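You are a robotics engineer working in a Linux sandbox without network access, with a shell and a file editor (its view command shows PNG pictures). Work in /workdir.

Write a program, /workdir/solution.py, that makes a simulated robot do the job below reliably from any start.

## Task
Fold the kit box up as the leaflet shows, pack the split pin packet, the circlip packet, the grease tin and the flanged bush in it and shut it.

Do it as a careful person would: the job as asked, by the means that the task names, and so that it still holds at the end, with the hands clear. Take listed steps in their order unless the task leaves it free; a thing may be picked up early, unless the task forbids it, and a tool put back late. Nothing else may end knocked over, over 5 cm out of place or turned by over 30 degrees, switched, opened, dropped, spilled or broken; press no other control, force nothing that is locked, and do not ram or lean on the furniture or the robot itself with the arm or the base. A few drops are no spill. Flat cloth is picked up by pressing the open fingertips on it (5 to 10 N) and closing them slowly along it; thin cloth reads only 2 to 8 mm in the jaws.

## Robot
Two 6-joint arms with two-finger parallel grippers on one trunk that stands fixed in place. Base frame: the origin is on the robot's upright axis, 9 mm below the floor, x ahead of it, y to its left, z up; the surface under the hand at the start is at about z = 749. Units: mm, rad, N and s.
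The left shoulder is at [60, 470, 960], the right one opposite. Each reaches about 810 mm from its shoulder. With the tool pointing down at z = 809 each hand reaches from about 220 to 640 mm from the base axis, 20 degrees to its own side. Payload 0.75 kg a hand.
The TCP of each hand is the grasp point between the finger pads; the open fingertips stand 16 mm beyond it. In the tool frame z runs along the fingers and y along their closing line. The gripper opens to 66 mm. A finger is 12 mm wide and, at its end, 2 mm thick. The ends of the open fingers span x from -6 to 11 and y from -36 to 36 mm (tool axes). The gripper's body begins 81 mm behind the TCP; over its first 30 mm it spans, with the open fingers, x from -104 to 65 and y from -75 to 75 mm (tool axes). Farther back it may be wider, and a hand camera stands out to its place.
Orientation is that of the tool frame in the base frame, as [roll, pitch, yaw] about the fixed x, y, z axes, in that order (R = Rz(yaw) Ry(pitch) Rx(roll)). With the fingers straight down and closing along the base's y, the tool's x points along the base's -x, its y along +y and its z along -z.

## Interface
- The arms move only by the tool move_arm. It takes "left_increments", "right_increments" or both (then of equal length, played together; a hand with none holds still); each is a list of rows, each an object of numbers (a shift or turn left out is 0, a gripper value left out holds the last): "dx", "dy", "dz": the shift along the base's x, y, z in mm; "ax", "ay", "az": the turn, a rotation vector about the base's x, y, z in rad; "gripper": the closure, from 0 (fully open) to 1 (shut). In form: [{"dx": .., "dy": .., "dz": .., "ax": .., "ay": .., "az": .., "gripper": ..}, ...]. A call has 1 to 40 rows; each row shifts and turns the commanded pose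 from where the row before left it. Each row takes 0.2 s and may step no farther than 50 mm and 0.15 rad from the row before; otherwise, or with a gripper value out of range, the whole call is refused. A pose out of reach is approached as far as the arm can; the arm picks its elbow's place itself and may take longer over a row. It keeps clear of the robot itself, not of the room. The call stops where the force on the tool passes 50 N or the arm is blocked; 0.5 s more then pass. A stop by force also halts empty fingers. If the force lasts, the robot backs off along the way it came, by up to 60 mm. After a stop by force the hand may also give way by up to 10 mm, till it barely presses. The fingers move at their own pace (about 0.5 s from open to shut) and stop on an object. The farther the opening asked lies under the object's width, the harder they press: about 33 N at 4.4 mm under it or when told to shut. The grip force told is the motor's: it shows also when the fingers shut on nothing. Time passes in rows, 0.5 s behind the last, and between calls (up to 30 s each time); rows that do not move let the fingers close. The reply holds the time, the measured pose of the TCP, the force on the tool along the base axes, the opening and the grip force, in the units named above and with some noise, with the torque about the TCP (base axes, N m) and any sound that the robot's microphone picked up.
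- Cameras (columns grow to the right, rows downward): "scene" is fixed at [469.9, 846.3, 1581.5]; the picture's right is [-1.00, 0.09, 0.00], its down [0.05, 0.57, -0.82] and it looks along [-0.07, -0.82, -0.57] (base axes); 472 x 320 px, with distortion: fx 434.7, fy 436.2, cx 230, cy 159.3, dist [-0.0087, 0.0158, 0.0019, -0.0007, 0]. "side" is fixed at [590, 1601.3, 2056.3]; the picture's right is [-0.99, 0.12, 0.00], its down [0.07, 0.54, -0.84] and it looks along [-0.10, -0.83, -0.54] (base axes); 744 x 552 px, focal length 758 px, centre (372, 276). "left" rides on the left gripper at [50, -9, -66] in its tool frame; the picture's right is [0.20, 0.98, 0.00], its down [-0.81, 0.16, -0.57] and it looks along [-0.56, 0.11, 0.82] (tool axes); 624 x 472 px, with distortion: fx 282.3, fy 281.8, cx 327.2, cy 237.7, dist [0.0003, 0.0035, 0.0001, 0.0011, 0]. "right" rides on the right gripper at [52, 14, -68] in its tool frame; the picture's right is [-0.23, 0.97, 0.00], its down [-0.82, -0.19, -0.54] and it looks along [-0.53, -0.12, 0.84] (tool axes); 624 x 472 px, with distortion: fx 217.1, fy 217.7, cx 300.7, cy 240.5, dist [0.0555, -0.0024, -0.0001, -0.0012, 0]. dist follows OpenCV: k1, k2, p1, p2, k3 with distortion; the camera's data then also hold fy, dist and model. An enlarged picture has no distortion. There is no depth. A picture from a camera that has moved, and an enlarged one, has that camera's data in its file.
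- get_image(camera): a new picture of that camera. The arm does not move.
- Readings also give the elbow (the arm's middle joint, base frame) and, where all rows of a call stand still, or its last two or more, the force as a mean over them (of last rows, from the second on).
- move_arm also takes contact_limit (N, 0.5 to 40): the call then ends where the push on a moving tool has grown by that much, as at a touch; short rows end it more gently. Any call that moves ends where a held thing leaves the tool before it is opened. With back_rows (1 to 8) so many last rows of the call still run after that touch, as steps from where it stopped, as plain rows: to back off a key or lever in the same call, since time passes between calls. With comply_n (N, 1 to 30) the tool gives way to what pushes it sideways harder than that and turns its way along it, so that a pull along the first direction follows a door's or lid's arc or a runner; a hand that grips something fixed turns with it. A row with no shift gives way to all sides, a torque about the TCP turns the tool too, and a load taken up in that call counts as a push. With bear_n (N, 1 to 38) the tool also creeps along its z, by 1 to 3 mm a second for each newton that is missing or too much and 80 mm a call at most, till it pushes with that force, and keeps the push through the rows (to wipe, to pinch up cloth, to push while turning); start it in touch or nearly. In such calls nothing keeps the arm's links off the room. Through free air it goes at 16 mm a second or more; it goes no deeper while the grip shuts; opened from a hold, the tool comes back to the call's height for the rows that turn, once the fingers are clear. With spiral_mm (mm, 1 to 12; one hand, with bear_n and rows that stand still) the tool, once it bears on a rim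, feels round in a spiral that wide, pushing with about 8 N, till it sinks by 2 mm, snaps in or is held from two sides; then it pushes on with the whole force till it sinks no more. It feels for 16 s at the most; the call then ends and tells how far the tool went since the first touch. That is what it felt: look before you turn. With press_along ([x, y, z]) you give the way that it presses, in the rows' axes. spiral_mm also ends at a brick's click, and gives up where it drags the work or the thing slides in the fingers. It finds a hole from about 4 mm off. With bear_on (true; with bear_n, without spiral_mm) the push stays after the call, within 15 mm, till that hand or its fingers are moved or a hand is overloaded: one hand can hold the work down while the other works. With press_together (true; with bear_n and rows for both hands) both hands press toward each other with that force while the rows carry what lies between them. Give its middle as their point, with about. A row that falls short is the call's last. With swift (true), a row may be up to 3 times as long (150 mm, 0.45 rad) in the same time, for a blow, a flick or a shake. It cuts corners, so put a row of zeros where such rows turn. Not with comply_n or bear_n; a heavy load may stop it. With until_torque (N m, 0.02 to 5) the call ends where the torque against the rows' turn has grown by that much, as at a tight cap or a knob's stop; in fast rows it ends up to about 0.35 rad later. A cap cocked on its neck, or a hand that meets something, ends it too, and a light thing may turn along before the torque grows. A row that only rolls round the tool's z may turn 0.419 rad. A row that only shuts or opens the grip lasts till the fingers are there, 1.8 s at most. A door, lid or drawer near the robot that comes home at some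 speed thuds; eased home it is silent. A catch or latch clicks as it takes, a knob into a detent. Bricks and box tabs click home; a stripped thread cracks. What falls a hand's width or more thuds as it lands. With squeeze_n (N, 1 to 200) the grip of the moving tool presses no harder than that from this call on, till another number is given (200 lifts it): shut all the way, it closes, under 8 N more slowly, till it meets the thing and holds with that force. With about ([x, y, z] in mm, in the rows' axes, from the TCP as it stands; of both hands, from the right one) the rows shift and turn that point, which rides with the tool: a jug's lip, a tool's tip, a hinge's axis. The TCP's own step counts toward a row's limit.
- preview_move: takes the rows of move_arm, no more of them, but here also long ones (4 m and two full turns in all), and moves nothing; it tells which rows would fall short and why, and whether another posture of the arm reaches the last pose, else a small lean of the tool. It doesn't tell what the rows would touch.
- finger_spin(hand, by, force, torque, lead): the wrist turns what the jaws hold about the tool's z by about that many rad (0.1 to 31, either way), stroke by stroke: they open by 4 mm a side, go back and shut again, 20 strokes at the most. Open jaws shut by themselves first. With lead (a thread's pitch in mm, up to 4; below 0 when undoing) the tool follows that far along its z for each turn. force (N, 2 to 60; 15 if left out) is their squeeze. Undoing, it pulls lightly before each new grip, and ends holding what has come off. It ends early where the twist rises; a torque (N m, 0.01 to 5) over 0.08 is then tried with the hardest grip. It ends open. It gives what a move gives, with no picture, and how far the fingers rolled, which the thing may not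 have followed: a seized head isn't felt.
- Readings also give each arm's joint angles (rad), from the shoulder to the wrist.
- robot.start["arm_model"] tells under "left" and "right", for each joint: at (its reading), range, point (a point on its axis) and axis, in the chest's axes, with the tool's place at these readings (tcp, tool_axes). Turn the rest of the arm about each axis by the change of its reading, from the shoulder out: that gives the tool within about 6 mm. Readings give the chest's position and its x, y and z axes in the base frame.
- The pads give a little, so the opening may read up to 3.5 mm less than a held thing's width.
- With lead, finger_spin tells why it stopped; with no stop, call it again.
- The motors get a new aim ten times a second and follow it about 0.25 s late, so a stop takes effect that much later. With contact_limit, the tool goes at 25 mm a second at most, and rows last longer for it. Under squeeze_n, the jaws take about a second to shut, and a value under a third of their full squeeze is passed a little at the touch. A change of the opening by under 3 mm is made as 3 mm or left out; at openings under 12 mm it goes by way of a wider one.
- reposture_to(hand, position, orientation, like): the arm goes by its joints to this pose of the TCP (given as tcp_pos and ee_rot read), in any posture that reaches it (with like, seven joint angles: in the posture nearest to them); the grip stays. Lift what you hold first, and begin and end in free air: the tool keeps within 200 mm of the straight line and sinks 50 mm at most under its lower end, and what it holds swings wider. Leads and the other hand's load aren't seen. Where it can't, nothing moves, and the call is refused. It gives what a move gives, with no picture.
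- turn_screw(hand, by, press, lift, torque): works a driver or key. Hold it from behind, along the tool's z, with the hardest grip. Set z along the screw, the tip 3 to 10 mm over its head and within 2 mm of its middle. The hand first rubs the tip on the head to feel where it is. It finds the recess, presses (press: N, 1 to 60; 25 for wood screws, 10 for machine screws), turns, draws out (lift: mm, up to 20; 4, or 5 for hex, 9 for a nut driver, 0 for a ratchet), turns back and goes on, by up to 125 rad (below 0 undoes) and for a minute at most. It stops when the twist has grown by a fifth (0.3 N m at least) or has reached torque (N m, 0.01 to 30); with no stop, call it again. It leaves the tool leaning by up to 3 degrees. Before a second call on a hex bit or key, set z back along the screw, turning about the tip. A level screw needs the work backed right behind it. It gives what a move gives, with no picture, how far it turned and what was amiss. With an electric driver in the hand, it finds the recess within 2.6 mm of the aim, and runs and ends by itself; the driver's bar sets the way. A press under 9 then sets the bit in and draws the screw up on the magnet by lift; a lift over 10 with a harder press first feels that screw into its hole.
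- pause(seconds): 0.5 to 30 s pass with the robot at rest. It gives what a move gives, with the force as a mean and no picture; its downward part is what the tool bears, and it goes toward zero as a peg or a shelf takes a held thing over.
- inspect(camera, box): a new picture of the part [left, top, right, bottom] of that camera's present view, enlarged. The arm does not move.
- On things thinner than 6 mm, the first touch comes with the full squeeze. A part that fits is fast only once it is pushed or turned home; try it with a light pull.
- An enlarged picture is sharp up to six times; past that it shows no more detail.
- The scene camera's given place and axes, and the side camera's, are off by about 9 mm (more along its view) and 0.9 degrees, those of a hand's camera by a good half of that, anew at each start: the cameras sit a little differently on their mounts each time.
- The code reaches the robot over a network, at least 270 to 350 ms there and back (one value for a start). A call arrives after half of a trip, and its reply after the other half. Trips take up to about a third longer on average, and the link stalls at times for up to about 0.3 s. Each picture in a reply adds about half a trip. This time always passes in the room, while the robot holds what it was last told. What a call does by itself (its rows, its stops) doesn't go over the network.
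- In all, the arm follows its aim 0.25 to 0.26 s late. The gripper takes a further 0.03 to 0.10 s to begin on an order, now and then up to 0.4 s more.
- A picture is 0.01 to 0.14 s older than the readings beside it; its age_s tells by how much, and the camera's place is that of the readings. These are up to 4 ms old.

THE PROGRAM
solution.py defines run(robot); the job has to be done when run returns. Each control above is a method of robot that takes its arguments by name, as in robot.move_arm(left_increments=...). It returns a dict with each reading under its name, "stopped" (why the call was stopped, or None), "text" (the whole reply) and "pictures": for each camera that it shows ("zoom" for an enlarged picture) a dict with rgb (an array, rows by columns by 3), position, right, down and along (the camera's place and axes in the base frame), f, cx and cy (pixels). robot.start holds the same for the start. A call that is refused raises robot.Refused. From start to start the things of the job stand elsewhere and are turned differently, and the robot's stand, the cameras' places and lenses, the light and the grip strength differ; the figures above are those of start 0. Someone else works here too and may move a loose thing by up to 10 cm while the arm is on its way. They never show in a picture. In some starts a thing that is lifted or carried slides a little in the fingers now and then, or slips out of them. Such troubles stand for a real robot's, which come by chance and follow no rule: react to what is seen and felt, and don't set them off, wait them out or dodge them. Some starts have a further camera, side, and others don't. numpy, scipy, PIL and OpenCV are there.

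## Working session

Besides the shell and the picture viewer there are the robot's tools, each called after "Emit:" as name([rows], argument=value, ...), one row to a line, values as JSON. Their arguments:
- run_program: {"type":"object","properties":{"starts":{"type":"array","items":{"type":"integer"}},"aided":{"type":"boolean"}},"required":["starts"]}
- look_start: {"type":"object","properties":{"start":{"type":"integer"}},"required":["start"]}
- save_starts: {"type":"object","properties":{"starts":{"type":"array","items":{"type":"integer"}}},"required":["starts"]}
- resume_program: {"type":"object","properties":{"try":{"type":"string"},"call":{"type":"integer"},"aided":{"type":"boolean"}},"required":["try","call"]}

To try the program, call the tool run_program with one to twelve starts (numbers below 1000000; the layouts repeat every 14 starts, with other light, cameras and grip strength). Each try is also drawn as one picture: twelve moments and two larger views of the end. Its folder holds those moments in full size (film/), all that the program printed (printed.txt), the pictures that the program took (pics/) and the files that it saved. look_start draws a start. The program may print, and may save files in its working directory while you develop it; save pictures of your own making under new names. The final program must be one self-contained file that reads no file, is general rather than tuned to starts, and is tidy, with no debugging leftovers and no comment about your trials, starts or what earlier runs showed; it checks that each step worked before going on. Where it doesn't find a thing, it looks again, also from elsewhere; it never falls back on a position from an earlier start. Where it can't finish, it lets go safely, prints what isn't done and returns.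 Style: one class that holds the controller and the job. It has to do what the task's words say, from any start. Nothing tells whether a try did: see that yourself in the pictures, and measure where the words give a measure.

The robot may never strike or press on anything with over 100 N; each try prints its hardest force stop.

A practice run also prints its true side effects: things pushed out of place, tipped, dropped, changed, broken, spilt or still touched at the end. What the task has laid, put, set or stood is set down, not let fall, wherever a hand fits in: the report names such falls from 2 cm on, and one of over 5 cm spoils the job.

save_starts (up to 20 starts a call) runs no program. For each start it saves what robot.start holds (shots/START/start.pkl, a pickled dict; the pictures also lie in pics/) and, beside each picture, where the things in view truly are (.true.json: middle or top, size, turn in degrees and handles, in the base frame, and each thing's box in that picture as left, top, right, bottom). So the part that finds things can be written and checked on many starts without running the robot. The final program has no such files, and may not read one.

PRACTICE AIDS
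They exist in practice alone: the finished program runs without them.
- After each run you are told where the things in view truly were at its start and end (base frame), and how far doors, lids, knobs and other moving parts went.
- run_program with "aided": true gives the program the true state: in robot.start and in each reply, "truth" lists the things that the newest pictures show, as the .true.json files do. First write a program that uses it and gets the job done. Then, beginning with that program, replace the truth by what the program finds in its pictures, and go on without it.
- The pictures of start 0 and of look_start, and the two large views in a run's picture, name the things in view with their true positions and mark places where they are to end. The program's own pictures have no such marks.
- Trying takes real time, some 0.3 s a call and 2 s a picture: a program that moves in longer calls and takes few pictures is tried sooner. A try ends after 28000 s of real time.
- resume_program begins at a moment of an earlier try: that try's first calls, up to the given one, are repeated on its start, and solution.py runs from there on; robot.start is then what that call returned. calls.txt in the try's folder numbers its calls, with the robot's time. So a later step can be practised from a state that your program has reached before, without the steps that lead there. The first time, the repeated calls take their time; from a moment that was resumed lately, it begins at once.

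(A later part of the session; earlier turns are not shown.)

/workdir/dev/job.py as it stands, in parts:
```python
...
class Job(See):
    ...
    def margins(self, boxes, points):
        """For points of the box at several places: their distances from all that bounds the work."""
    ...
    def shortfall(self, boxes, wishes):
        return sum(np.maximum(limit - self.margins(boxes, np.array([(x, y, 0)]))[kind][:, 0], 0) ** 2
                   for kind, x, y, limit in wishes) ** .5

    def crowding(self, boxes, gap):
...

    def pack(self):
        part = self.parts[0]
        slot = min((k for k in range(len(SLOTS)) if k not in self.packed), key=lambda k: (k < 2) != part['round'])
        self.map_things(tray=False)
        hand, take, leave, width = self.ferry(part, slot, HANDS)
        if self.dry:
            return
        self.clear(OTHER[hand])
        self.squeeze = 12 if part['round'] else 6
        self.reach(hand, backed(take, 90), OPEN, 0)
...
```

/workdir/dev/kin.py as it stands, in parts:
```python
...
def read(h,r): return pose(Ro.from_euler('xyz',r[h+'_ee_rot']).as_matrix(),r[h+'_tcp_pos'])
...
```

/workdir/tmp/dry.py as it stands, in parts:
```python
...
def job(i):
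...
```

```bash
cd /workdir; cat dev/see.py dev/dbg.py tmp/dry.py
```

```text
from core import *

TRAY = np.array([93.0, 112.0, 13.0])                   # half its sides along the rim, and the rim's height
TRAY_FLOOR, PART_HEIGHT = 3.5, 17.5
LEAFLET = np.array([210.0, 155.0, 265.0])              # half its width, and its top edge from its foot


def border(half, step):
    """Points round a rectangle, and the way out at each."""
    rows = [(side * half[k] * way + along * np.cross(way, EZ), side * way)
            for k, way in enumerate((EX, EY)) for side in (1, -1)
            for along in np.linspace(6 - half[1 - k], half[1 - k] - 6, int(2 * half[1 - k] / step))]
    return np.array(rows).transpose(1, 0, 2)


class See(Core):
    def find_leaflet(self, shots):
        """The middle of the leaflet's foot, by its bright border and its dark drawings."""
        marks = [(x, 4, 0, -1) for x in range(-200, 201, 20)]
        marks += [(210 * side, up, side, 0) for side in (1, -1) for up in (17, 50, 85, 145, 230)] * 2
        marks += [(x, up, 0, way) for x in range(60, 141, 20) for up, way in ((17, 1), (85, -1))]
        marks += [(middle + side * half, up, -side, 0) for side in (1, -1) for middle, half, up in (
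            (100, 48, 50), (-100, 56, 50), (-52, 34, 145), (50, 30, 145), (150, 45, 145), (-150, 42, 230))]
        x, up, *ways = np.array(marks, float).T
        level = self.box[2, 3] * EZ
        share, place = self.search(shots, 'light', .04, np.c_[x, up / 2, up * .866] + level, np.c_[(*ways, 0 * x)],
                                   ((0, 1200), (-1000, 600)), rad(np.arange(-210, -20, 2.5)), 8)
        self.share = share
        return place @ pose(place=level) if share > .3 else None

    def find_tray(self, shots, about, reach):
        points, ways = border(TRAY, 10)
        points, ways, level = np.r_[points + 4 * ways, points - 4 * ways], np.r_[-ways, ways], self.box[2, 3] * EZ
        points += level + 11 * EZ
        _, place = self.search(shots, 'light', .015, points, ways, np.add.outer(about[:2], (-reach, reach)),
                               rad(np.arange(0, 180, 3)), 4)
        share, place = self.search(shots, 'light', .015, points, ways, np.add.outer(place[:2, 3], (-170, 170)),
                                   heading(place) + rad(np.arange(-3, 3.1)), 2.5)
        self.share = share
        return place @ pose(place=level) if share > .2 else None

    def find_parts(self, shot, ground, zone):
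        """The footprints of the parts that lie on a plain ground, where `zone` holds."""
        grid = lattice([(-240, 240)] * 2 + [(0, 0)], 1).reshape(481, 481, 3)
        zone, solid, hidden = zone(grid), 1, False
        for height in (1, PART_HEIGHT):
            local = put(inv(shot['pose']) @ ground, grid + height * EZ)
            spots = self.pixels(shot, local).astype('f4')
            sight = cv2.remap(shot['free'], spots, None, cv2.INTER_NEAREST) > .99
            if (sight & zone).sum() < 5000:
                return []
            view = np.log(cv2.GaussianBlur(cv2.remap(shot['rgb'], spots, None, cv2.INTER_LINEAR), (0, 0), .8) + 15.)
            view -= np.median(view[sight & zone], 0)
            for _ in range(3):
                plain = sight & zone & (np.ptp(view, axis=2) < .15) & (np.abs(view.mean(2)) < .25)
                view -= (grid + EZ) @ np.linalg.lstsq((grid + EZ)[plain], view[plain], rcond=None)[0]
            odd = (np.ptp(view, axis=2) / .25) ** 2 + (np.maximum(view.mean(2), 0) / .25) ** 2 > 1
            odd = cv2.morphologyEx((odd & sight & zone).astype('u1'), cv2.MORPH_CLOSE, np.ones((5, 5)))
            cv2.fillPoly(odd, cv2.findContours(odd, cv2.RETR_EXTERNAL, cv2.CHAIN_APPROX_NONE)[0], 1)
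            solid, hidden = solid & odd, hidden | ~sight
        solid = cv2.morphologyEx(solid, cv2.MORPH_OPEN, cv2.getStructuringElement(cv2.MORPH_ELLIPSE, (9, 9)))
        hidden, parts = cv2.dilate(hidden.astype('u1'), np.ones((5, 5))), []
        self.solid = solid
        for ring in cv2.findContours(solid, cv2.RETR_EXTERNAL, cv2.CHAIN_APPROX_NONE)[0]:
            ring = ring[:, 0, ::-1]
            middle, sides, angle = cv2.minAreaRect(ring.astype('f4') - 240)
            if 28 < min(sides) < 58 and max(sides) < 82:
                parts.append(dict(frame=ground @ pose(rz(rad(angle + 90 * (sides[0] > sides[1]))), (*middle, 0)),
                                  sides=np.sort(sides), whole=not hidden[tuple(ring.T)].any(),
                                  round=cv2.contourArea(cv2.convexHull(ring)) < .86 * sides[0] * sides[1]))
        return parts

    # ------------------------------------------------------------------ the half folded box

    def locate(self, shots, skip, reach, step):
        """Searches round the box's last place for where its rims fit best."""
        moves = lattice([(-reach, reach)] * 2 + [(-reach, reach)], step)
        boxes = np.array([self.box @ pose(rz(a / 160), (x, y, 0)) for x, y, a in moves])
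        score = -norm(moves, axis=1) / reach * .1
        for shot in shots:
            owner, flat, outward = self.rims(shot, self.box, self.fold, step=12)
            keep, frames, views = ~np.isin(owner, skip), self.frames(self.fold), inv(shot['pose']) @ boxes
            inner, outer = (self.pixels(shot, self.folded(frames, owner, flat + way * outward)[keep] @ views[:, :3, :3].transpose(0, 2, 1)
                                        + views[:, None, :3, 3]) for way in (-step, step))
            score += (np.clip(sample(shot['hue'], inner) - sample(shot['hue'], outer), -.06, .06)
                      * sample(shot['free'], inner) * sample(shot['free'], outer)).sum(1)
        self.box = boxes[score.argmax()]

    def evidence(self, shots, fold):
        """How many of the rims that these folds would show are there, less those that are not."""
        finds = [self.match(shot, self.box, fold, 2) for shot in shots]
        return sum(np.minimum(found['strength'] / 8, 1).sum() - .4 * len(found['sought']) for found in finds)

    def refine(self, shots, spread, reaches):
        """Fits the box's place and folds to the rims; returns the share found and each fold's uncertainty."""
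        box, fold = self.box, np.array([self.fold[name] for name in CREASES])
        scale = np.r_[.05, 8, 8, [spread[name] for name in CREASES], [1.2] * 3 * len(shots)]

        def errors(x):
            y = x * scale
            self.box, self.fold = box @ pose(rz(y[0]), (*y[1:3], 0)), dict(zip(CREASES, fold + y[3:3 + len(fold)]))
            frames = self.frames(self.fold)
            parts = [self.misses(shot, found, pose(place=slip) @ inv(shot['pose']) @ self.box, frames)
                     for shot, found, slip in zip(shots, finds, y[3 + len(fold):].reshape(-1, 3))]
            gaps = np.concatenate(parts) / reach * 3
            return np.r_[np.sign(gaps) * np.sqrt(np.log1p(gaps ** 2)) * .7, x]
        x = np.zeros(len(scale))
        for reach in reaches:
            finds = [self.match(shot, self.box, self.fold, reach) for shot in shots]
            fit = least_squares(errors, x, max_nfev=8)
            x = fit.x
            rest = errors(x)[:-len(x)]
        doubt = np.sqrt(np.diag(inv(fit.jac.T @ fit.jac))) * scale
        return (np.abs(rest) < .8).sum() / (sum(len(found['sought']) for found in finds) + 30), dict(zip(CREASES, doubt[3:]))

    def fit(self, shots, changed):
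        """The box's place and folds from pictures, where the creases named may be far from their guess."""
        moving = set(changed)
        for name in CREASES:
            if PANELS[name][0] in moving:
                moving.add(name)
        skip, start = [k for k, name in enumerate(PANELS) if name in moving], (self.box, self.fold)
        for reach, step in ((24, 4), (126, 7)):
            self.box, self.fold = start
            self.locate(shots, skip, reach, step)
            self.refine(shots, dict.fromkeys(CREASES, 2), (6, 3))
            for name in sorted(changed, key=CREASES.index) * min(len(changed), 2):
                guess = start[1][name]
                folds = [{**self.fold, name: angle} for angle in np.arange(0, guess + 25, 4.)] + [self.fold]
                self.fold = max(folds, key=lambda fold: self.evidence(shots, fold) - abs(fold[name] - guess) / 8)
            share, doubt = self.refine(shots, {name: 10 if name in changed else 4 for name in CREASES}, (5, 3, 2))
            if share > .45:
                break
        return share, doubt

    def glance(self):
        middle = put(self.box, (0, 50, 25))
        shots = [self.shoot(camera, middle, 240) for camera in self.fixed]
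        for hand in HANDS:
            if unit(put(inv(self.tip(hand) @ inv(TIP) @ self.mount[hand]), middle))[2] > .3 and norm((self.tip(hand)[:3, 3] - middle)[:2]) < 330:
                shots.append(self.shoot(hand))
        return shots
"""Development helpers: state snapshots for resume_program, truth printing."""
import pickle,numpy as np,cv2,os,glob
from core import *
np.set_printoptions(suppress=True,linewidth=200,precision=1)
NAMES={'front wall':'front','wall top':'top','inner wall':'inner','back wall':'back','lid':'lid','lid flap':'flap'}
for w,s in HANDS.items():
    NAMES.update({w+' side':('side',s),w+' front ear':('front ear',s),w+' back ear':('back ear',s),w+' lid wing':('wing',s)})
def short(k): return k if isinstance(k,str) else 'LR'[k[1]>0]+''.join(w[0] for w in k[0].split())
class Spy:
    def __init__(s,robot): s.r=robot;s.start=robot.start;s.Refused=robot.Refused;s.n=0;s.last=robot.start;s.trace=[]
    def __getattr__(s,name):
        def f(**k):
            s.n+=1;s.last=getattr(s.r,name)(**k)
            s.trace.append((s.n,name,{a:b for a,b in s.last.items() if a!='pictures'}))
            for a in s.last['text'].splitlines():
                if any(w in a.lower() for w in('sound','hear','micro','click','thud')): print('  SOUND',s.n,a[:200])
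            return s.last
        return f
class Dbg:
    def truth(s): return {t['name']:t for t in s.robot.last.get('truth',[])}
    def true_fold(s): return {NAMES[n[8:]]:t['now'] for n,t in s.truth().items() if n[8:] in NAMES}
    def true_box(s):
        b=s.truth().get('kit box');return None if b is None else pose(rz(rad(b['yaw'])),np.array(b['centre'])-[0,0,1.5])
    def note(s,*a):
        if not s.dry or s.__dict__.get('loud'): print('  ',*a)
    def tell(s,tag,*hands):
        if s.dry: return
        o=f'[{s.robot.n}] {tag}:';b=s.truth().get('kit box')
        if b: d=inv(s.box)@s.__dict__.get("off",np.eye(4))@s.true_box();o+=' box%s y%.0f t%s'%(d[:3,3].round().astype(int),deg(np.arctan2(d[1,0],d[0,0])),b['tilt'])
        old=s.__dict__.setdefault('told',{});new={k:v for k,v in s.true_fold().items() if abs(v-old.get(k,0))>1.5};old.update(new)
        o+=' '+' '.join(f'{short(k)}={v:.0f}' for k,v in sorted(new.items(),key=lambda x:short(x[0])))
        for h in hands: o+=f" | {h[0]} {put(inv(s.box),s.tip(h)[:3,3])} e{s.box[:3,:3].T@(s.tip(h)-s.wanted(h))[:3,3]} F{(s.box[:3,:3].T@s.now[h+'_force']).round().astype(int)} w{s.now[h+'_gripper_width']:.0f} g{s.now[h+'_grasp_force']:.0f}"
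        print(' '.join(o.split()),flush=True)
    def mark(s,name):
        if s.dry: return
        pickle.dump(({k:v for k,v in s.__dict__.items() if k!='robot'},s.robot.n),open(f'state_{name}.pkl','wb'));print('MARK',name,s.robot.n,flush=True)
    @classmethod
    def restore(cls,robot,run,name):
        s=cls.__new__(cls);d,n=pickle.load(open(f'/workdir/runs/{run}/state_{name}.pkl','rb'));s.__dict__.update(d);s.robot=Spy(robot);s.robot.n=n;return s
    def snap(s,tag,cam='scene',at=(0,0,30),r=130):
        if s.dry: return
        sh=s.shoot(cam) if cam in HANDS else s.shoot(cam,put(s.box,at),r);cv2.imwrite(f'v{s.robot.n:03d}_{tag}.png',sh['rgb'][...,::-1]);return sh
    def at(s,p,z=(0,0,-1),y=(1,0,0)):
        z=unit(z);x=unit(np.cross(y,z));return s.box@pose(np.c_[x,np.cross(z,x),z],p)
    def to(s,h,T,width=None):
        q=s.joints_for(h,T,None);print('  q',h,np.round(q,2).tolist());s.swing(h,q,width)
    def play(s,tracks,free=True):
        super().play(tracks,free)
        if s.dry: return
        with open('lag.pkl','ab') as f:
            for h in tracks:
                q=s.joints(h);ax,pt,T=s.chain(h,q);J=np.cross(ax,(T@TIP)[:3,3]-pt)*1e-3
                pickle.dump(dict(n=s.robot.n,h=h,q=q,e=q-s.solve(h,s.aim[h],q)-s.lag_terms(h,q,0*q)@s.lag[h],d=s.drift[h].copy(),t=J@s.now[h+'_force'],p=s.push[h]),f)
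    def upright(s,h,p,bend=.6):
        P=put(s.box,p);d=s.box[:3,:3].T@unit((s.shoulder[h]-P)*[1,1,0])
        for a in range(0,80,3):
            z=lean(a,d)
            if s.joints_for(h,s.at(p,z,np.cross(d,EZ)),None)[2]>bend: return z,np.cross(d,EZ)
def guarded(f):
    def run(robot):
        import sys
        out=sys.stdout;sys.stdout=open('full.txt','w')
        inner(robot)
        sys.stdout.close();sys.stdout=out
        print(''.join([l[:160] for l in open('full.txt') if not l.startswith((' ','[','MARK','STEP','blank','calib'))][-4:]))
    def inner(robot):
        try: f(robot)
        except Exception as e:
            import traceback;print('ERROR',repr(e),[(x.name,x.lineno) for x in traceback.extract_tb(e.__traceback__)][1:])
    return run
def lean(a,d=(1,0,0)): return -np.cos(rad(a))*EZ-np.sin(rad(a))*unit(d)
from job import *
class X(Dbg,Job):
    trust=False
    def log(s,tag,shots,**k):
        S=[{**{a:b for a,b in x.items() if a not in('tan','hue','light','rgb','free')},'png':cv2.imencode('.png',np.dstack([x['rgb'],x['free'].astype('u1')]))[1]} for x in shots]
        pickle.dump(dict(shots=S,box=s.box,fold=dict(s.fold),tray=s.tray,things=s.truth(),off=s.__dict__.get('off'),**k),open(f'log_{s.robot.n:04d}_{tag}.pkl','wb'))
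    def shoot(s,*a,**k):
        sh=super().shoot(*a,**k);s.__dict__.setdefault('T',{}).update(s.truth());return sh
    def fine_box(s,T):
        F={NAMES[n[8:]]:t['now'] for n,t in T.items() if n[8:] in NAMES};fr=s.frames({**s.fold,**F});A=[];B=[]
        if 'kit box' in T: A.append((0,0));B.append(T['kit box']['centre'][:2])
        for n,t in T.items():
            k=NAMES.get(n[8:]);p=k
            while p and p!='floor' and p in F: p=PANELS[p][0]
            if k and p=='floor': A.append(put(fr[PANELS[k][0]],(*PANELS[k][1],1.5))[:2]);B.append(t['pivot'][:2])
        if len(A)<3: return None,F
        A=np.array(A)@[1,1j];B=np.array(B)@[1,1j];a=np.angle(((B-B.mean())*np.conj(A-A.mean())).sum());c=B.mean()-A.mean()*np.exp(1j*a)
        return pose(rz(a),(c.real,c.imag,s.box[2,3])),F
    def true_box(s):
        b=s.truth().get('kit box');return None if b is None else pose(rz(rad(b['yaw'])),(*b['centre'][:2],s.box[2,3]+b['centre'][2]-s.__dict__.setdefault('z0',b['centre'][2])))
    def anchor(s): s.off=s.box@inv(s.fine_box(s.T)[0]);s.true_box()
    def look(s,expect=(),place=None):
        s.fold.update(expect)
        if place is not None: s.box=place
        if s.dry: return
        s.T={};shots=s.glance();B,F=s.fine_box(s.T);B=None if B is None else s.off@B
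        s.log('look',shots,expect=dict(expect),B=B,F=F)
        share,doubt=s.fit(shots,list(expect));o='look %.2f'%share
        if B is not None:
            d=inv(B)@s.box
            if s.apart(B,s.box)>5:
                o+=' BADPOSE %s %.1f'%(d[:2,3],deg(heading(d)))
                if not s.trust: s.box=B
        for k,v in F.items():
            if abs(v-s.fold[k])>5:
                o+=' BAD %s %.0f/%.0f'%(short(k),s.fold[k],v)
                if not s.trust: s.fold[k]=v
        s.robot.last=dict(s.robot.last,truth=list(s.T.values()));s.tell(o)
    def go(s,first=0,last=99):
        steps=s.steps()
        for k in range(first,min(last,len(steps))):
            print('STEP',k,steps[k][0],'t=%.0f'%s.now['t']);s.mark(str(k))
            if not s.achieve(steps[k:]): print('FAILED',k,steps[k][0]);return
        for h in HANDS: s.clear(h)
        s.mark('end');s.look();print('DONE',{short(k):round(v) for k,v in s.fold.items()})
R,L='right','left'
from map import *
LAY=pickle.load(open('/workdir/tmp/layouts.pkl','rb'))
f=lambda P:'(%d,%d,%d)'%(*P[:2,3],round(deg(heading(P))))
def setup(i):
    l=LAY[i];s=fresh(0,0,0,{});s.box,s.tray,s.leaflet=l['box'],l['tray'],l['leaflet']
    yaw=np.angle(sum(np.exp(1j*heading(x)) for x in(s.box,s.tray,s.leaflet)))
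    s.edge=pose(rz(yaw),put(s.box,(0,-178,0)));s.map_things();s.packed={}
    s.parts=sorted([dict(frame=pose(rz(rad(w+90)),(*c[:2],s.box[2,3]+3.5)),sides=np.sort(z[:2]),round=k>1) for k,(c,w,z) in enumerate(l['parts'])],key=lambda p:(not p['round'],-p['sides'][1]));return s
FROM=int(os.environ.get('FROM',0));TO=int(os.environ.get('TO',99))
def job(i):
    s=setup(i);t=time.time();o=f'{i} {f(s.box)}:';steps=s.steps()
    if FROM: s.fold.update({6:F2,7:{**F2,'top':27,'inner':12},8:F3}[FROM])
    for k,st in list(enumerate(steps))[FROM:TO]:
        target=s.best_place(steps[k:]);tag=''.join(w[0] for w in st[0].replace('fold the ','').replace(' the','').split())
        try:
            if s.apart(target,s.box)>=12:
                o+=' ->%s%s'%(f(target),str(s.tried[1:]).replace(' ',''))+('!%d'%c if (c:=max(s.crowding(np.array([blend(s.box,target,a) for a in(.25,.5,.75,1)]),0)))>0 else '');s.relocate(target)
            s.spare=18;st[1](s);o+=' %s%d'%(tag[:3].rstrip('1234'),s.spare)
            if tag[0]=='p':
                k=len(s.packed);o+=s.ferry(s.parts[0],k,HANDS)[0][0];s.packed[k]=dict(s.parts.pop(0),frame=s.box@pose(place=(*SLOTS[k],3)));s.map_things()
        except RuntimeError as e: o+=f' {tag} FAIL {e}';break
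    return o+' %ds'%(time.time()-t)
if __name__=='__main__':
    with Pool(2) as p:
        for o in p.imap(job,[int(a) for a in sys.argv[1:]] or range(14)): print(o,flush=True)
```

```bash
cd /workdir; python3 - <<'E'
s=open('dev/job.py').read()
s=s.replace("""        return sum(np.maximum(limit - self.margins(boxes, np.array([(x, y, 0)]))[kind][:, 0], 0) ** 2
                   for kind, x, y, limit in wishes) ** .5
""","""        return norm([np.zeros(len(boxes))] + [np.maximum(limit - self.margins(boxes, np.array([(x, y, 0)]))[kind][:, 0], 0)
                                              for kind, x, y, limit in wishes], axis=0)
""")
s=s.replace("""    def pack(self):
""","""    def holds(self, hand):
        return self.now[hand + '_gripper_width'] > 20

    def pack(self):
""")
open('dev/job.py','w').write(s)
E
time FROM=8 timeout 560 python3 tmp/dry.py 0 2 5 8 13 3
```

```text
0 (269,-138,-136): rw18 lw16 rbw18 pp9r pp17r pp5l pp2r ->(362,-164,-130)[(4,18)]!4 sl17 6s
2 (290,-85,-145): rw18 lw17 rbw18 pp12l pp11l pp12l pp3l sl18 5s
5 (402,-77,-121): ->(338,-116,-150)[(6,17)] rw17 lw15 rbw18 ->(326,-92,-150)[(0,-99),(1,-99),(1,-3),(1,6)] pp6l pp11l pp8l ->(326,-92,-140)[(0,1),(1,0),(1,5),(1,1),(1,0),(1,-1)] pp5l sl17 9s
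8 (341,-181,-128): rw14 lw10 rbw12 pp16r ->(326,-140,-135)[(2,5),(2,6)] pp6l pp4l pp12r sl17 7s
13 (362,-285,-101): ->(278,-272,-105)[(4,17)] rw16 lw17 rbw7 pp18r pp17r ->(302,-248,-140)[(5,9)] pp8r ->(326,-248,-135)[(0,0),(1,1),(2,4),(3,9)] pp9r sl11 8s
3 (308,-150,-95): ->(302,-152,-135)[(4,16)] rw15 lw14 rbw15 pp15r pp13r pp4l ->(338,-116,-135)[(1,-99),(1,-99),(2,-99),(2,0),(2,1),(2,-99)] pp1l sl17 5s
real	0m22.674s
user	0m42.106s
sys	0m0.887s
```

Emit:
run_program(starts=[112,114,117,120], aided=true)

```text
start 112: the program ran to its end; ended at 251 s after 138 calls; force stops 0; side effects: none; picture: runs/075_start112/film.png
truly, at the start (base frame, mm): kit box middle [269.0, -138.0, 750.0], turned -136.0 degrees; split pin packet middle [563.0, -13.0, 761.0], turned -57.0 degrees; kit box inside top [270.0, -139.0, 752.0], turned -136.0 degrees; circlip packet middle [510.0, -68.0, 761.0], turned -140.0 degrees; grease tin middle [493.0, 52.0, 761.0], turned -48.0 degrees; flanged bush middle [419.0, 29.0, 762.0], turned 90.0 degrees; kit box left front ear middle [292.0, 20.0, 750.0], turned to -0.0 degrees (shut 90.0, open 0.0); kit box left side middle [360.0, -51.0, 750.0], turned to 0.0 degrees (shut 90.0, open 0.0); kit box lid middle [399.0, -273.0, 750.0], turned to 0.0 degrees (shut 90.0, open 0.0); kit box lid flap middle [458.0, -336.0, 750.0], turned to 0.0 degrees (shut 90.0, open 0.0); service kit tray middle [506.0, 17.0, 755.0], turned -134.0 degrees; kit box right lid wing middle [317.0, -355.0, 750.0], turned to 0.0 degrees (shut 90.0, open 0.0); kit box back wall middle [336.0, -207.0, 750.0], turned to -0.0 degrees (shut 90.0, open 0.0); kit box left lid wing middle [484.0, -195.0, 750.0], turned to 0.0 degrees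 (shut 90.0, open 0.0); kit box front wall middle [202.0, -68.0, 750.0], turned to -0.0 degrees (shut 90.0, open 0.0); kit box wall top middle [183.0, -48.0, 750.0], turned to -0.0 degrees (shut 90.0, open 0.0)
truly, at the end (base frame, mm): kit box middle [319.0, -207.0, 750.0], turned -128.0 degrees; split pin packet middle [563.0, -13.0, 761.0], turned -57.0 degrees; kit box inside top [321.0, -208.0, 752.0], turned -128.0 degrees; circlip packet middle [510.0, -68.0, 761.0], turned -140.0 degrees; grease tin middle [493.0, 52.0, 761.0], turned -48.0 degrees; flanged bush middle [419.0, 29.0, 762.0], turned 90.0 degrees; kit box right side middle [241.0, -306.0, 755.0], turned to 11.4 degrees (shut 90.0, open 0.0); kit box right back ear middle [316.0, -365.0, 755.0], turned to 0.0 degrees (shut 90.0, open 0.0); kit box back wall middle [395.0, -267.0, 750.0], turned to 0.0 degrees (shut 90.0, open 0.0); kit box right front ear middle [165.0, -245.0, 755.0], turned to -0.6 degrees (shut 90.0, open 0.0); kit box right lid wing middle [397.0, -416.0, 750.0], turned to 0.0 degrees (shut 90.0, open 0.0); kit box lid middle [466.0, -323.0, 750.0], turned to -0.0 degrees (shut 90.0, open 0.0); kit box front wall middle [244.0, -147.0, 750.0], turned to 0.0 degrees (shut 90.0, open 0.0); kit box wall top middle [222.0, -130.0, 750.0], turned to -0.0 degrees (shut 90.0, open 0.0); kit box inner wall middle [200.0, -113.0, 750.0], turned to -0.0 degrees (shut 90.0, open 0.0); kit box left side middle [397.0, -108.0, 750.0], turned to 0.0 degrees (shut 90.0, open 0.0)
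truly, parts that move: kit box left front ear turns from 90 (shut) to 0 (open) degrees: -0 at the start, -0 to -0 on the way, -0 at the end; kit box left side turns from 90 (shut) to 0 (open) degrees: 0 at the start, 0 to 0 on the way, 0 at the end; kit box lid turns from 90 (shut) to 0 (open) degrees: 0 at the start, 0 to 0 on the way, -0 at the end; kit box lid flap turns from 90 (shut) to 0 (open) degrees: 0 at the start, 0 to 0 on the way, 0 at the end; kit box right lid wing turns from 90 (shut) to 0 (open) degrees: 0 at the start, 0 to 0 on the way, 0 at the end; kit box back wall turns from 90 (shut) to 0 (open) degrees: -0 at the start, -0 to 0.1 on the way, 0 at the end; kit box left lid wing turns from 90 (shut) to 0 (open) degrees: 0 at the start, 0 to 0 on the way, 0 at the end; kit box front wall turns from 90 (shut) to 0 (open) degrees: -0 at the start, -0 to -0 on the way, 0 at the end
FAILED 0 fold the right side

start 114: the program ran to its end; ended at 488 s after 243 calls; force stops 0; side effects: none; picture: runs/075_start114/film.png
truly, at the start (base frame, mm): kit box middle [290.0, -85.0, 749.0], turned -145.0 degrees; split pin packet middle [535.0, 150.0, 761.0], turned 52.0 degrees; kit box inside top [291.0, -86.0, 751.0], turned -145.0 degrees; circlip packet middle [494.0, 91.0, 761.0], turned -48.0 degrees; grease tin middle [477.0, 223.0, 760.0], turned 92.0 degrees; flanged bush middle [405.0, 114.0, 760.0], turned 146.0 degrees; kit box back wall middle [345.0, -164.0, 749.0], turned to -0.0 degrees (shut 90.0, open 0.0); kit box left side middle [393.0, -12.0, 749.0], turned to 0.0 degrees (shut 90.0, open 0.0); kit box left back ear middle [448.0, -91.0, 749.0], turned to 0.0 degrees (shut 90.0, open 0.0); kit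 box front wall middle [234.0, -6.0, 749.0], turned to -0.0 degrees (shut 90.0, open 0.0); service kit tray middle [470.0, 145.0, 754.0], turned -133.0 degrees; kit box left front ear middle [337.0, 67.0, 749.0], turned to -0.0 degrees (shut 90.0, open 0.0); kit box wall top middle [218.0, 17.0, 749.0], turned to -0.0 degrees (shut 90.0, open 0.0); kit box lid middle [397.0, -238.0, 749.0], turned to -0.0 degrees (shut 90.0, open 0.0); kit box right side middle [186.0, -157.0, 749.0], turned to 0.0 degrees (shut 90.0, open 0.0); kit box right back ear middle [242.0, -236.0, 749.0], turned to 0.0 degrees (shut 90.0, open 0.0)
truly, at the end (base frame, mm): kit box middle [319.0, -116.0, 749.0], turned -120.0 degrees; split pin packet middle [535.0, 150.0, 761.0], turned 52.0 degrees; kit box inside top [321.0, -117.0, 751.0], turned -120.0 degrees; circlip packet middle [494.0, 91.0, 761.0], turned -48.0 degrees; grease tin middle [477.0, 223.0, 760.0], turned 92.0 degrees; flanged bush middle [405.0, 114.0, 760.0], turned 146.0 degrees; kit box left front ear middle [289.0, 26.0, 773.0], turned to -1.5 degrees (shut 90.0, open 0.0); kit box left side middle [373.0, -24.0, 773.0], turned to 76.9 degrees (shut 90.0, open 0.0); kit box front wall middle [236.0, -68.0, 749.0], turned to -0.0 degrees (shut 90.0, open 0.0); kit box wall top middle [212.0, -54.0, 749.0], turned to 1.0 degrees (shut 90.0, open 0.0); kit box inner wall middle [188.0, -41.0, 750.0], turned to 0.9 degrees (shut 90.0, open 0.0); kit box right back ear middle [340.0, -273.0, 755.0], turned to -0.0 degrees (shut 90.0, open 0.0); kit box left back ear middle [456.0, -71.0, 773.0], turned to -1.3 degrees (shut 90.0, open 0.0); kit box right side middle [257.0, -225.0, 755.0], turned to 13.2 degrees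 (shut 90.0, open 0.0); kit box back wall middle [403.0, -164.0, 749.0], turned to 0.0 degrees (shut 90.0, open 0.0); kit box right lid wing middle [427.0, -311.0, 749.0], turned to 0.3 degrees (shut 90.0, open 0.0)
truly, parts that move: kit box back wall turns from 90 (shut) to 0 (open) degrees: -0 at the start, -0.9 to 0.1 on the way, 0 at the end; kit box left side turns from 90 (shut) to 0 (open) degrees: 0 at the start, 0 to 138.2 on the way, 76.9 at the end; kit box left back ear turns from 90 (shut) to 0 (open) degrees: 0 at the start, -5.4 to 0.2 on the way, -1.3 at the end; kit box front wall turns from 90 (shut) to 0 (open) degrees: -0 at the start, -0 to 4 on the way, -0 at the end; kit box left front ear turns from 90 (shut) to 0 (open) degrees: -0 at the start, -5.2 to 1.3 on the way, -1.5 at the end; kit box wall top turns from 90 (shut) to 0 (open) degrees: -0 at the start, -0 to 1.7 on the way, 1 at the end; kit box lid turns from 90 (shut) to 0 (open) degrees: -0 at the start, -0.1 to 0.1 on the way, 0 at the end; kit box right side turns from 90 (shut) to 0 (open) degrees: 0 at the start, 0 to 77.2 on the way, 13.2 at the end
fold the right back ear: the hands have no room
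fold the right back ear: the hands have no room
FAILED 2 fold the right back ear

start 117: the program ran to its end; ended at 2362 s after 1078 calls; force stops 2, the hardest at 62 N; side effects: none; picture: runs/075_start117/film.png
truly, at the start (base frame, mm): kit box middle [402.0, -78.0, 745.0], turned -121.0 degrees; split pin packet middle [548.0, 155.0, 755.0], turned -171.0 degrees; kit box inside top [403.0, -78.0, 746.0], turned -121.0 degrees; circlip packet middle [515.0, 91.0, 755.0], turned -79.0 degrees; grease tin middle [466.0, 187.0, 755.0], turned -158.0 degrees; flanged bush middle [432.0, 129.0, 756.0], turned -48.0 degrees; kit box right side middle [336.0, -185.0, 745.0], turned to 0.0 degrees (shut 90.0, open 0.0); kit box right front ear middle [253.0, -135.0, 745.0], turned to -0.0 degrees (shut 90.0, open 0.0); kit box front wall middle [319.0, -28.0, 745.0], turned to -0.0 degrees (shut 90.0, open 0.0); kit box wall top middle [295.0, -13.0, 745.0], turned to -0.0 degrees (shut 90.0, open 0.0); kit box right back ear middle [418.0, -235.0, 745.0], turned to 0.0 degrees (shut 90.0, open 0.0); kit box inner wall middle [272.0, 1.0, 745.0], turned to -0.0 degrees (shut 90.0, open 0.0); kit box back wall middle [484.0, -128.0, 745.0], turned to -0.0 degrees (shut 90.0, open 0.0); kit box left front ear middle [384.0, 81.0, 745.0], turned to -0.0 degrees (shut 90.0, open 0.0); kit box left side middle [467.0, 30.0, 745.0], turned to 0.0 degrees (shut 90.0, open 0.0); kit box right lid wing middle [504.0, -275.0, 745.0], turned to 0.0 degrees (shut 90.0, open 0.0)
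truly, at the end (base frame, mm): kit box middle [309.0, -70.0, 745.0], turned -163.0 degrees; split pin packet middle [360.0, -60.0, 755.0], turned 101.0 degrees; kit box inside top [309.0, -71.0, 746.0], turned -163.0 degrees; circlip packet middle [257.0, -90.0, 755.0], turned -80.0 degrees; grease tin middle [317.0, -100.0, 755.0], turned -126.0 degrees; flanged bush middle [302.0, -51.0, 756.0], turned -180.0 degrees; kit box wall top middle [289.0, -4.0, 794.0], turned to 83.8 degrees (shut 90.0, open 0.0); kit box inner wall middle [290.0, -7.0, 770.0], turned to 95.3 degrees (shut 90.0, open 0.0); kit box front wall middle [288.0, -1.0, 769.0], turned to 89.4 degrees (shut 90.0, open 0.0); kit box right front ear middle [219.0, -25.0, 770.0], turned to 89.6 degrees (shut 90.0, open 0.0); kit box left front ear middle [359.0, 17.0, 770.0], turned to 89.6 degrees (shut 90.0, open 0.0); kit box right side middle [211.0, -99.0, 769.0], turned to 88.9 degrees (shut 90.0, open 0.0); kit box left side middle [406.0, -40.0, 769.0], turned to 88.9 degrees (shut 90.0, open 0.0); kit box right back ear middle [258.0, -161.0, 770.0], turned to 79.9 degrees (shut 90.0, open 0.0); kit box left back ear middle [401.0, -118.0, 770.0], turned to 79.7 degrees (shut 90.0, open 0.0); kit box back wall middle [336.0, -162.0, 746.0], turned to 4.0 degrees (shut 90.0, open 0.0)
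truly, parts that move: kit box right side turns from 90 (shut) to 0 (open) degrees: 0 at the start, 0 to 136.5 on the way, 88.9 at the end; kit box right front ear turns from 90 (shut) to 0 (open) degrees: -0 at the start, -4.6 to 135.8 on the way, 89.6 at the end; kit box front wall turns from 90 (shut) to 0 (open) degrees: -0 at the start, -4.6 to 93.2 on the way, 89.4 at the end; kit box wall top turns from 90 (shut) to 0 (open) degrees: -0 at the start, -0.1 to 98.2 on the way, 83.8 at the end; kit box right back ear turns from 90 (shut) to 0 (open) degrees: 0 at the start, -3 to 138.1 on the way, 79.9 at the end; kit box inner wall turns from 90 (shut) to 0 (open) degrees: -0 at the start, -1.3 to 111.7 on the way, 95.3 at the end; kit box back wall turns from 90 (shut) to 0 (open) degrees: -0 at the start, -1.9 to 91.1 on the way, 4 at the end; kit box left front ear turns from 90 (shut) to 0 (open) degrees: -0 at the start, -4 to 136.8 on the way, 89.6 at the end
lock the front wall: row 1 steps farther than a row can; nothing moved
letting go: a move fell short (stopped in row 3 (left hand): the arm was blocked (hand on something outside); the commanded pose is now the measured one)
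shut the lid: a move fell short (stopped in row 6 (left hand): the force on the tool passed its limit at 50 N (the readings are from after the stop); the commanFAILED 15 shut the lid

start 120: the program ran to its end; ended at 747 s after 368 calls; force stops 0; side effects: none; picture: runs/075_start120/film.png
truly, at the start (base frame, mm): kit box middle [341.0, -181.0, 751.0], turned -128.0 degrees; split pin packet middle [534.0, 71.0, 762.0], turned -177.0 degrees; kit box inside top [343.0, -182.0, 752.0], turned -128.0 degrees; circlip packet middle [486.0, -6.0, 761.0], turned -80.0 degrees; grease tin middle [404.0, 54.0, 762.0], turned 139.0 degrees; flanged bush middle [476.0, 135.0, 761.0], turned -98.0 degrees; kit box left front ear middle [343.0, -22.0, 751.0], turned to -0.0 degrees (shut 90.0, open 0.0); service kit tray middle [479.0, 78.0, 756.0], turned -125.0 degrees; kit box back wall middle [417.0, -241.0, 751.0], turned to -0.0 degrees (shut 90.0, open 0.0); kit box right side middle [263.0, -280.0, 751.0], turned to 0.0 degrees (shut 90.0, open 0.0); kit box right back ear middle [338.0, -339.0, 751.0], turned to 0.0 degrees (shut 90.0, open 0.0); kit box left side middle [420.0, -82.0, 751.0], turned to 0.0 degrees (shut 90.0, open 0.0); kit box front wall middle [266.0, -121.0, 751.0], turned to -0.0 degrees (shut 90.0, open 0.0); kit box lid middle [488.0, -297.0, 751.0], turned to 0.0 degrees (shut 90.0, open 0.0); kit box inner wall middle [223.0, -87.0, 751.0], turned to -0.0 degrees (shut 90.0, open 0.0); kit box right front ear middle [187.0, -219.0, 751.0], turned to -0.0 degrees (shut 90.0, open 0.0)
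truly, at the end (base frame, mm): kit box middle [379.0, -213.0, 751.0], turned -154.0 degrees; split pin packet middle [534.0, 71.0, 762.0], turned -177.0 degrees; kit box inside top [380.0, -214.0, 752.0], turned -154.0 degrees; circlip packet middle [486.0, -6.0, 761.0], turned -80.0 degrees; grease tin middle [404.0, 54.0, 762.0], turned 139.0 degrees; flanged bush middle [476.0, 135.0, 761.0], turned -98.0 degrees; kit box inner wall middle [313.0, -77.0, 751.0], turned to 0.2 degrees (shut 90.0, open 0.0); kit box wall top middle [325.0, -101.0, 751.0], turned to 0.4 degrees (shut 90.0, open 0.0); kit box front wall middle [337.0, -126.0, 751.0], turned to -0.1 degrees (shut 90.0, open 0.0); kit box right front ear middle [276.0, -181.0, 781.0], turned to 79.6 degrees (shut 90.0, open 0.0); kit box left front ear middle [415.0, -113.0, 779.0], turned to 79.4 degrees (shut 90.0, open 0.0); kit box right side middle [283.0, -260.0, 775.0], turned to 77.9 degrees (shut 90.0, open 0.0); kit box left side middle [473.0, -167.0, 775.0], turned to 82.0 degrees (shut 90.0, open 0.0); kit box right back ear middle [339.0, -314.0, 780.0], turned to 79.7 degrees (shut 90.0, open 0.0); kit box left back ear middle [481.0, -244.0, 779.0], turned to 79.7 degrees (shut 90.0, open 0.0); service kit tray middle [479.0, 78.0, 756.0], turned -125.0 degrees
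truly, parts that move: kit box left front ear turns from 90 (shut) to 0 (open) degrees: -0 at the start, -4.3 to 137.3 on the way, 79.4 at the end; kit box back wall turns from 90 (shut) to 0 (open) degrees: -0 at the start, -1 to 0.5 on the way, 0 at the end; kit box right side turns from 90 (shut) to 0 (open) degrees: 0 at the start, 0 to 136 on the way, 77.9 at the end; kit box right back ear turns from 90 (shut) to 0 (open) degrees: 0 at the start, -2.2 to 137.8 on the way, 79.7 at the end; kit box left side turns from 90 (shut) to 0 (open) degrees: 0 at the start, 0 to 137.5 on the way, 82 at the end; kit box front wall turns from 90 (shut) to 0 (open) degrees: -0 at the start, -1.1 to 3.3 on the way, -0.1 at the end; kit box lid turns from 90 (shut) to 0 (open) degrees: 0 at the start, -0.1 to 0.1 on the way, 0 at the end; kit box inner wall turns from 90 (shut) to 0 (open) degrees: -0 at the start, -0 to 1.8 on the way, 0.2 at the end
FAILED 6 crease the front wall
```

```bash
cd /workdir; cut -c1-200 runs/075_start112/full.txt | head -70
```

```text
blank scene 0.77
calibration 18 [1.1 1.9 1.1 1.2 1.4 2.3 1.  1.2 1.9 1.  2.  1.4 2.1 1.2 1.1 1.7 2.3 2.1]
STEP 0 fold the right side t=112
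MARK 0 64
   move to [ 314. -212.] -130 [-99, (9, 17)]
   choose r ((0, 40), 0, 0, 0)  18
[69] dragged: box[14 85 0] y6 t0 | r [ 12.9 129.5 2.8] e[ 2.1 5.1 -0.2] F[-2 -3 13] w66 g0
[75] look 0.72: box[0 0 0] y0 t0
   choose r (-1, 45, 10)  18
[78] down: box[0 0 0] y0 t0 | r [124.2 43.3 2.3] e[ 2.5 -1.7 -0.5] F[ 1 -1 14] w66 g0
[80] caught: box[3 0 0] y0 t0 | r [123.4 43.6 2. ] e[ 1.8 -1.4 -0.8] F[-1 0 20] w58 g7
[81] prised: box[-3 2 0] y0 t0 Rs=19 | r [116.7 45.2 10.2] e[-3.4 0.2 -1.2] F[ 7 -1 24] w57 g9
[82] prised: box[-4 2 0] y0 t0 Rs=8 | r [107. 45.2 17.2] e[-7.8 0.2 -3.7] F[ 4 -1 24] w47 g0
[90] look 0.74: box[-1 0 0] y0 t0
   choose r (-1, 45, 10)  18
[93] down: box[-1 0 0] y0 t0 | r [124. 44.5 2.1] e[ 2.3 -0.5 -0.6] F[ 3 0 17] w66 g0
[95] caught: box[2 0 0] y0 t0 | r [123.2 44.8 2. ] e[ 1.5 -0.2 -0.7] F[ 0 -1 24] w58 g7
[96] prised: box[-4 1 0] y0 t0 Rs=26 | r [115.4 46.3 10. ] e[-4.7 1.3 -1.3] F[ 7 -2 22] w56 g9
[97] prised: box[-5 1 0] y0 t0 Rs=10 | r [107.1 45.9 18.3] e[-7.6 0.9 -2.6] F[ 6 0 25] w51 g0
[105] look 0.74: box[-1 0 0] y-0 t0
   choose r (1, 45, 10)  18
[110] down: box[1 0 0] y-0 t0 | r [125. 43.9 2.4] e[ 3.3 -1.1 -0.4] F[ 0 0 10] w66 g0
[112] caught: box[4 0 0] y-0 t0 | r [124.1 44.1 2.4] e[ 2.4 -0.9 -0.3] F[ 2 0 21] w57 g4
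[113] prised: box[-5 2 0] y-0 t0 Rs=27 | r [114.8 45.8 9.8] e[-5.3 0.8 -1.6] F[ 7 -2 23] w56 g9
[114] prised: box[-6 1 0] y1 t0 Rs=10 | r [105.9 45.1 18. ] e[-8.9 0.1 -2.9] F[ 7 1 26] w50 g0
[122] look 0.65: box[0 0 0] y0 t0
   choose r (1, 45, 10)  18
[126] down: box[0 0 0] y0 t0 | r [124.3 44.3 2.2] e[ 2.6 -0.7 -0.6] F[ 2 0 16] w66 g0
[128] caught: box[3 0 0] y0 t0 | r [123.2 44.6 2.1] e[ 1.5 -0.4 -0.7] F[ 2 2 32] w58 g6
[129] prised: box[-4 2 0] y-1 t0 Rfe=-2 Rs=29 | r [115.4 45.1 9.9] e[-4.7 0.1 -1.5] F[ 8 0 23] w56 g9
[130] prised: box[-5 -1 0] y1 t0 Rs=11 | r [104. 44.1 16.8] e[-10.7 -0.9 -4.1] F[ 6 0 26] w47 g0
[138] look 0.68: box[0 0 0] y0 t0
FAILED 0 fold the right side
```

```bash
cd /workdir; cut -c1-200 runs/075_start114/full.txt | head -90
```

```text
blank side 0.54
calibration 16 [1.2 1.1 1.4 1.1 1.3 1.4 0.9 1.2 0.4 1.5 2.5 1.4 0.9 1.2 1.8 2.7]
STEP 0 fold the right side t=106
MARK 0 64
   move to [ 326. -152.] -135 [-99, (8, 18)]
   choose r ((0, 40), 0, 0, 0)  18
[71] dragged: box[14 79 0] y8 t0 | r [ 6.1 118.4 3.8] e[-1.6 6.2 0.8] F[-2 -4 14] w66 g0
[77] look 0.66: box[0 0 0] y-0 t0
   choose r (-1, 45, 10)  18
[80] down: box[0 0 0] y-0 t0 | r [123. 44.6 3.7] e[ 1.3 -0.4 1. ] F[ 2 0 22] w66 g0
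[82] caught: box[3 0 0] y-0 t0 | r [123.4 44.9 3.6] e[ 1.7 -0.1 0.9] F[ 4 0 37] w59 g11
[83] prised: box[-5 1 0] y1 t0 Rs=18 | r [113.9 46.4 11.1] e[-6.2 1.4 -0.2] F[ 7 -1 23] w58 g8
[84] prised: box[-6 1 0] y1 t0 Rs=9 | r [103.5 46.3 18.1] e[-11.3 1.3 -2.8] F[ 2 -2 23] w48 g0
[92] look 0.71: box[0 0 0] y-0 t0
   choose r (-1, 45, 10)  18
[95] down: box[0 0 0] y-0 t0 | r [122.4 44.8 3.6] e[ 0.7 -0.2 0.8] F[-1 0 17] w65 g0
[97] caught: box[3 0 0] y-0 t0 | r [122.7 45.2 3.5] e[1. 0.2 0.7] F[ 7 -1 41] w59 g9
[98] prised: box[-4 0 0] y1 t0 Rs=28 | r [113.4 46.7 11.4] e[-6.7 1.7 0. ] F[ 7 -1 24] w58 g9
[99] prised: box[-5 -3 0] y2 t0 Rs=12 | r [101.9 45.6 18.2] e[-12.9 0.6 -2.7] F[ 2 -1 23] w48 g0
[107] look 0.69: box[ 0 -1 0] y0 t0
   choose r (-1, 45, 0) platform 16
[113] down: box[0 0 0] y0 t0 | r [120.9 45.1 2.7] e[-0.8 0.1 0.8] F[ 2 -1 15] w66 g0
[115] caught: box[ 2 -1 0] y0 t0 | r [120.6 45.3 2.8] e[-1.1 0.3 0.9] F[ 3 0 26] w60 g13
[116] prised: box[-1 -3 0] y1 t0 Rfe=-2 Rs=32 | r [115.2 44.6 10.6] e[-5. -0.4 0.1] F[15 1 23] w58 g9
[117] prised: box[ -3 -13 0] y6 t0 Rfe=-5 Rs=50 | r [104. 43.4 19.7] e[-10.7 -1.6 -0.5] F[ 8 0 26] w56 g9
[125] look 0.69: box[0 0 0] y-0 t0 Rfe=-1 Rs=22
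   choose r (-1, 45, 10, 5)  18
[130] pinched: box[-10 -8 11] y5 t7 Rfe=2 Rs=33 front=4 top=2 | r [113.9 44.4 30.4] e[10. -0.6 -5. ] F[10 1 -3] w24 g33
[131] bent: box[-19 -36 0] y17 t0 Rfe=-15 Rs=73 front=2 | r [78. 38.7 31.3] e[ 1.8 -6.3 7.1] F[14 -2 13] w28 g33
[138] look 0.75 BAD Rfe -0/-21: box[ 0 -1 0] y-0 t0 Rfe=-21 Rs=77
STEP 1 fold the left side t=249
MARK 1 138
   choose r (-1, 0, 20) limits 16
[141] down: box[-1 -1 0] y1 t0 | r [-121.4 -0.5 4.3] e[ 0.3 -0.5 0.7] F[ 4 1 17] w65 g0
[143] caught: box[-1 -1 0] y1 t0 | r [-122.2 -0.7 4. ] e[-0.5 -0.7 0.4] F[ 0 1 33] w58 g6
[144] prised: box[-1 -1 0] y1 t0 | r [-117.8 -0.8 11.1] e[ 2.3 -0.8 -1.1] F[-12 0 26] w51 g0
[145] prised: box[-1 -1 0] y1 t0 | r [-111. -0.9 19.2] e[ 3.7 -0.9 -2.3] F[-1 0 30] w47 g0
[153] look 0.65: box[0 0 0] y0 t0
   choose r (-1, 0, 20) limits 16
[159] down: box[-1 -2 0] y1 t0 Rs=75 | r [-120.3 -0.3 4. ] e[ 1.3 -0.3 0.4] F[ 1 1 18] w66 g0
[161] caught: box[-1 -2 0] y1 t0 | r [-120.8 -0.2 4.1] e[ 0.8 -0.2 0.5] F[ 2 1 33] w60 g13
[162] prised: box[-1 -2 0] y1 t0 Ls=20 | r [-119. -0.1 12.5] e[ 1.1 -0.1 0.3] F[-16 1 24] w59 g10
[163] prised: box[-1 -2 0] y1 t0 Ls=46 | r [-112.3 -0.2 22.2] e[ 2.4 -0.2 0.6] F[-7 0 29] w56 g6
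[171] look 0.65: box[0 0 0] y0 t0 Ls=22
   choose r (1, 0, -10, 0) limits 10
[179] pinched: box[-1 -1 0] y0 t0 Ls=90 | r [-102.3 0.7 35.8] e[-1.3 0.7 -0.2] F[-7 1 0] w2 g33
[180] bent: box[-4 -1 0] y0 t0 Lbe=-2 Lfe=-2 Ls=138 Rs=29 | r [-80.2 0. 25.1] e[-4.4 0. 0.5] F[-1 1 3] w2 g33
[187] look 0.51: box[ 1 -1 0] y-0 t0 Ls=81
STEP 2 fold the right back ear t=373
MARK 2 187
   choose r (1, 40, 0)  18
   choose l ((-80, -100), 0, 30, 0) card 13
[203] ear: box[ 1 -1 0] y-0 t0 | r [106. 108.2 30.9] e[ 0.1 -0. 0.5] F[-2 1 -2] w0 g26
[204] ear: box[ 1 -1 0] y-0 t0 Rfe=-2 | r [79.5 38.4 32.2] e[ 1.6 -0.1 -1.1] F[-3 0 -2] w0 g26
[212] look 0.55 BAD Rbe 96/0 BAD Rs 76/29: box[ 0 -1 0] y-1 t0
   choose r (1, 40, 0) wrist 9
[218] ear: box[-2 1 0] y0 t0 Rs=13 | r [128.4 101.7 15.3] e[ 3.1 -6.5 -3.2] F[0 1 1] w0 g26
[219] ear: box[-2 1 0] y0 t0 | r [80.2 37.3 28.6] e[ 2.2 -1.2 -4.7] F[-2 0 -1] w0 g26
[227] look 0.47 BAD Rbe 92/-0 BAD Rs 30/13: box[0 0 0] y-0 t0
   the right hand has no room {'bench': 2, 'platform': 14}
fold the right back ear: the hands have no room
[235] look 0.55: box[ 0 -1 0] y-0 t0 Ls=77
fold the right back ear: the hands have no room
[243] look 0.60: box[ 0 -1 0] y-0 t0
FAILED 2 fold the right back ear
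```

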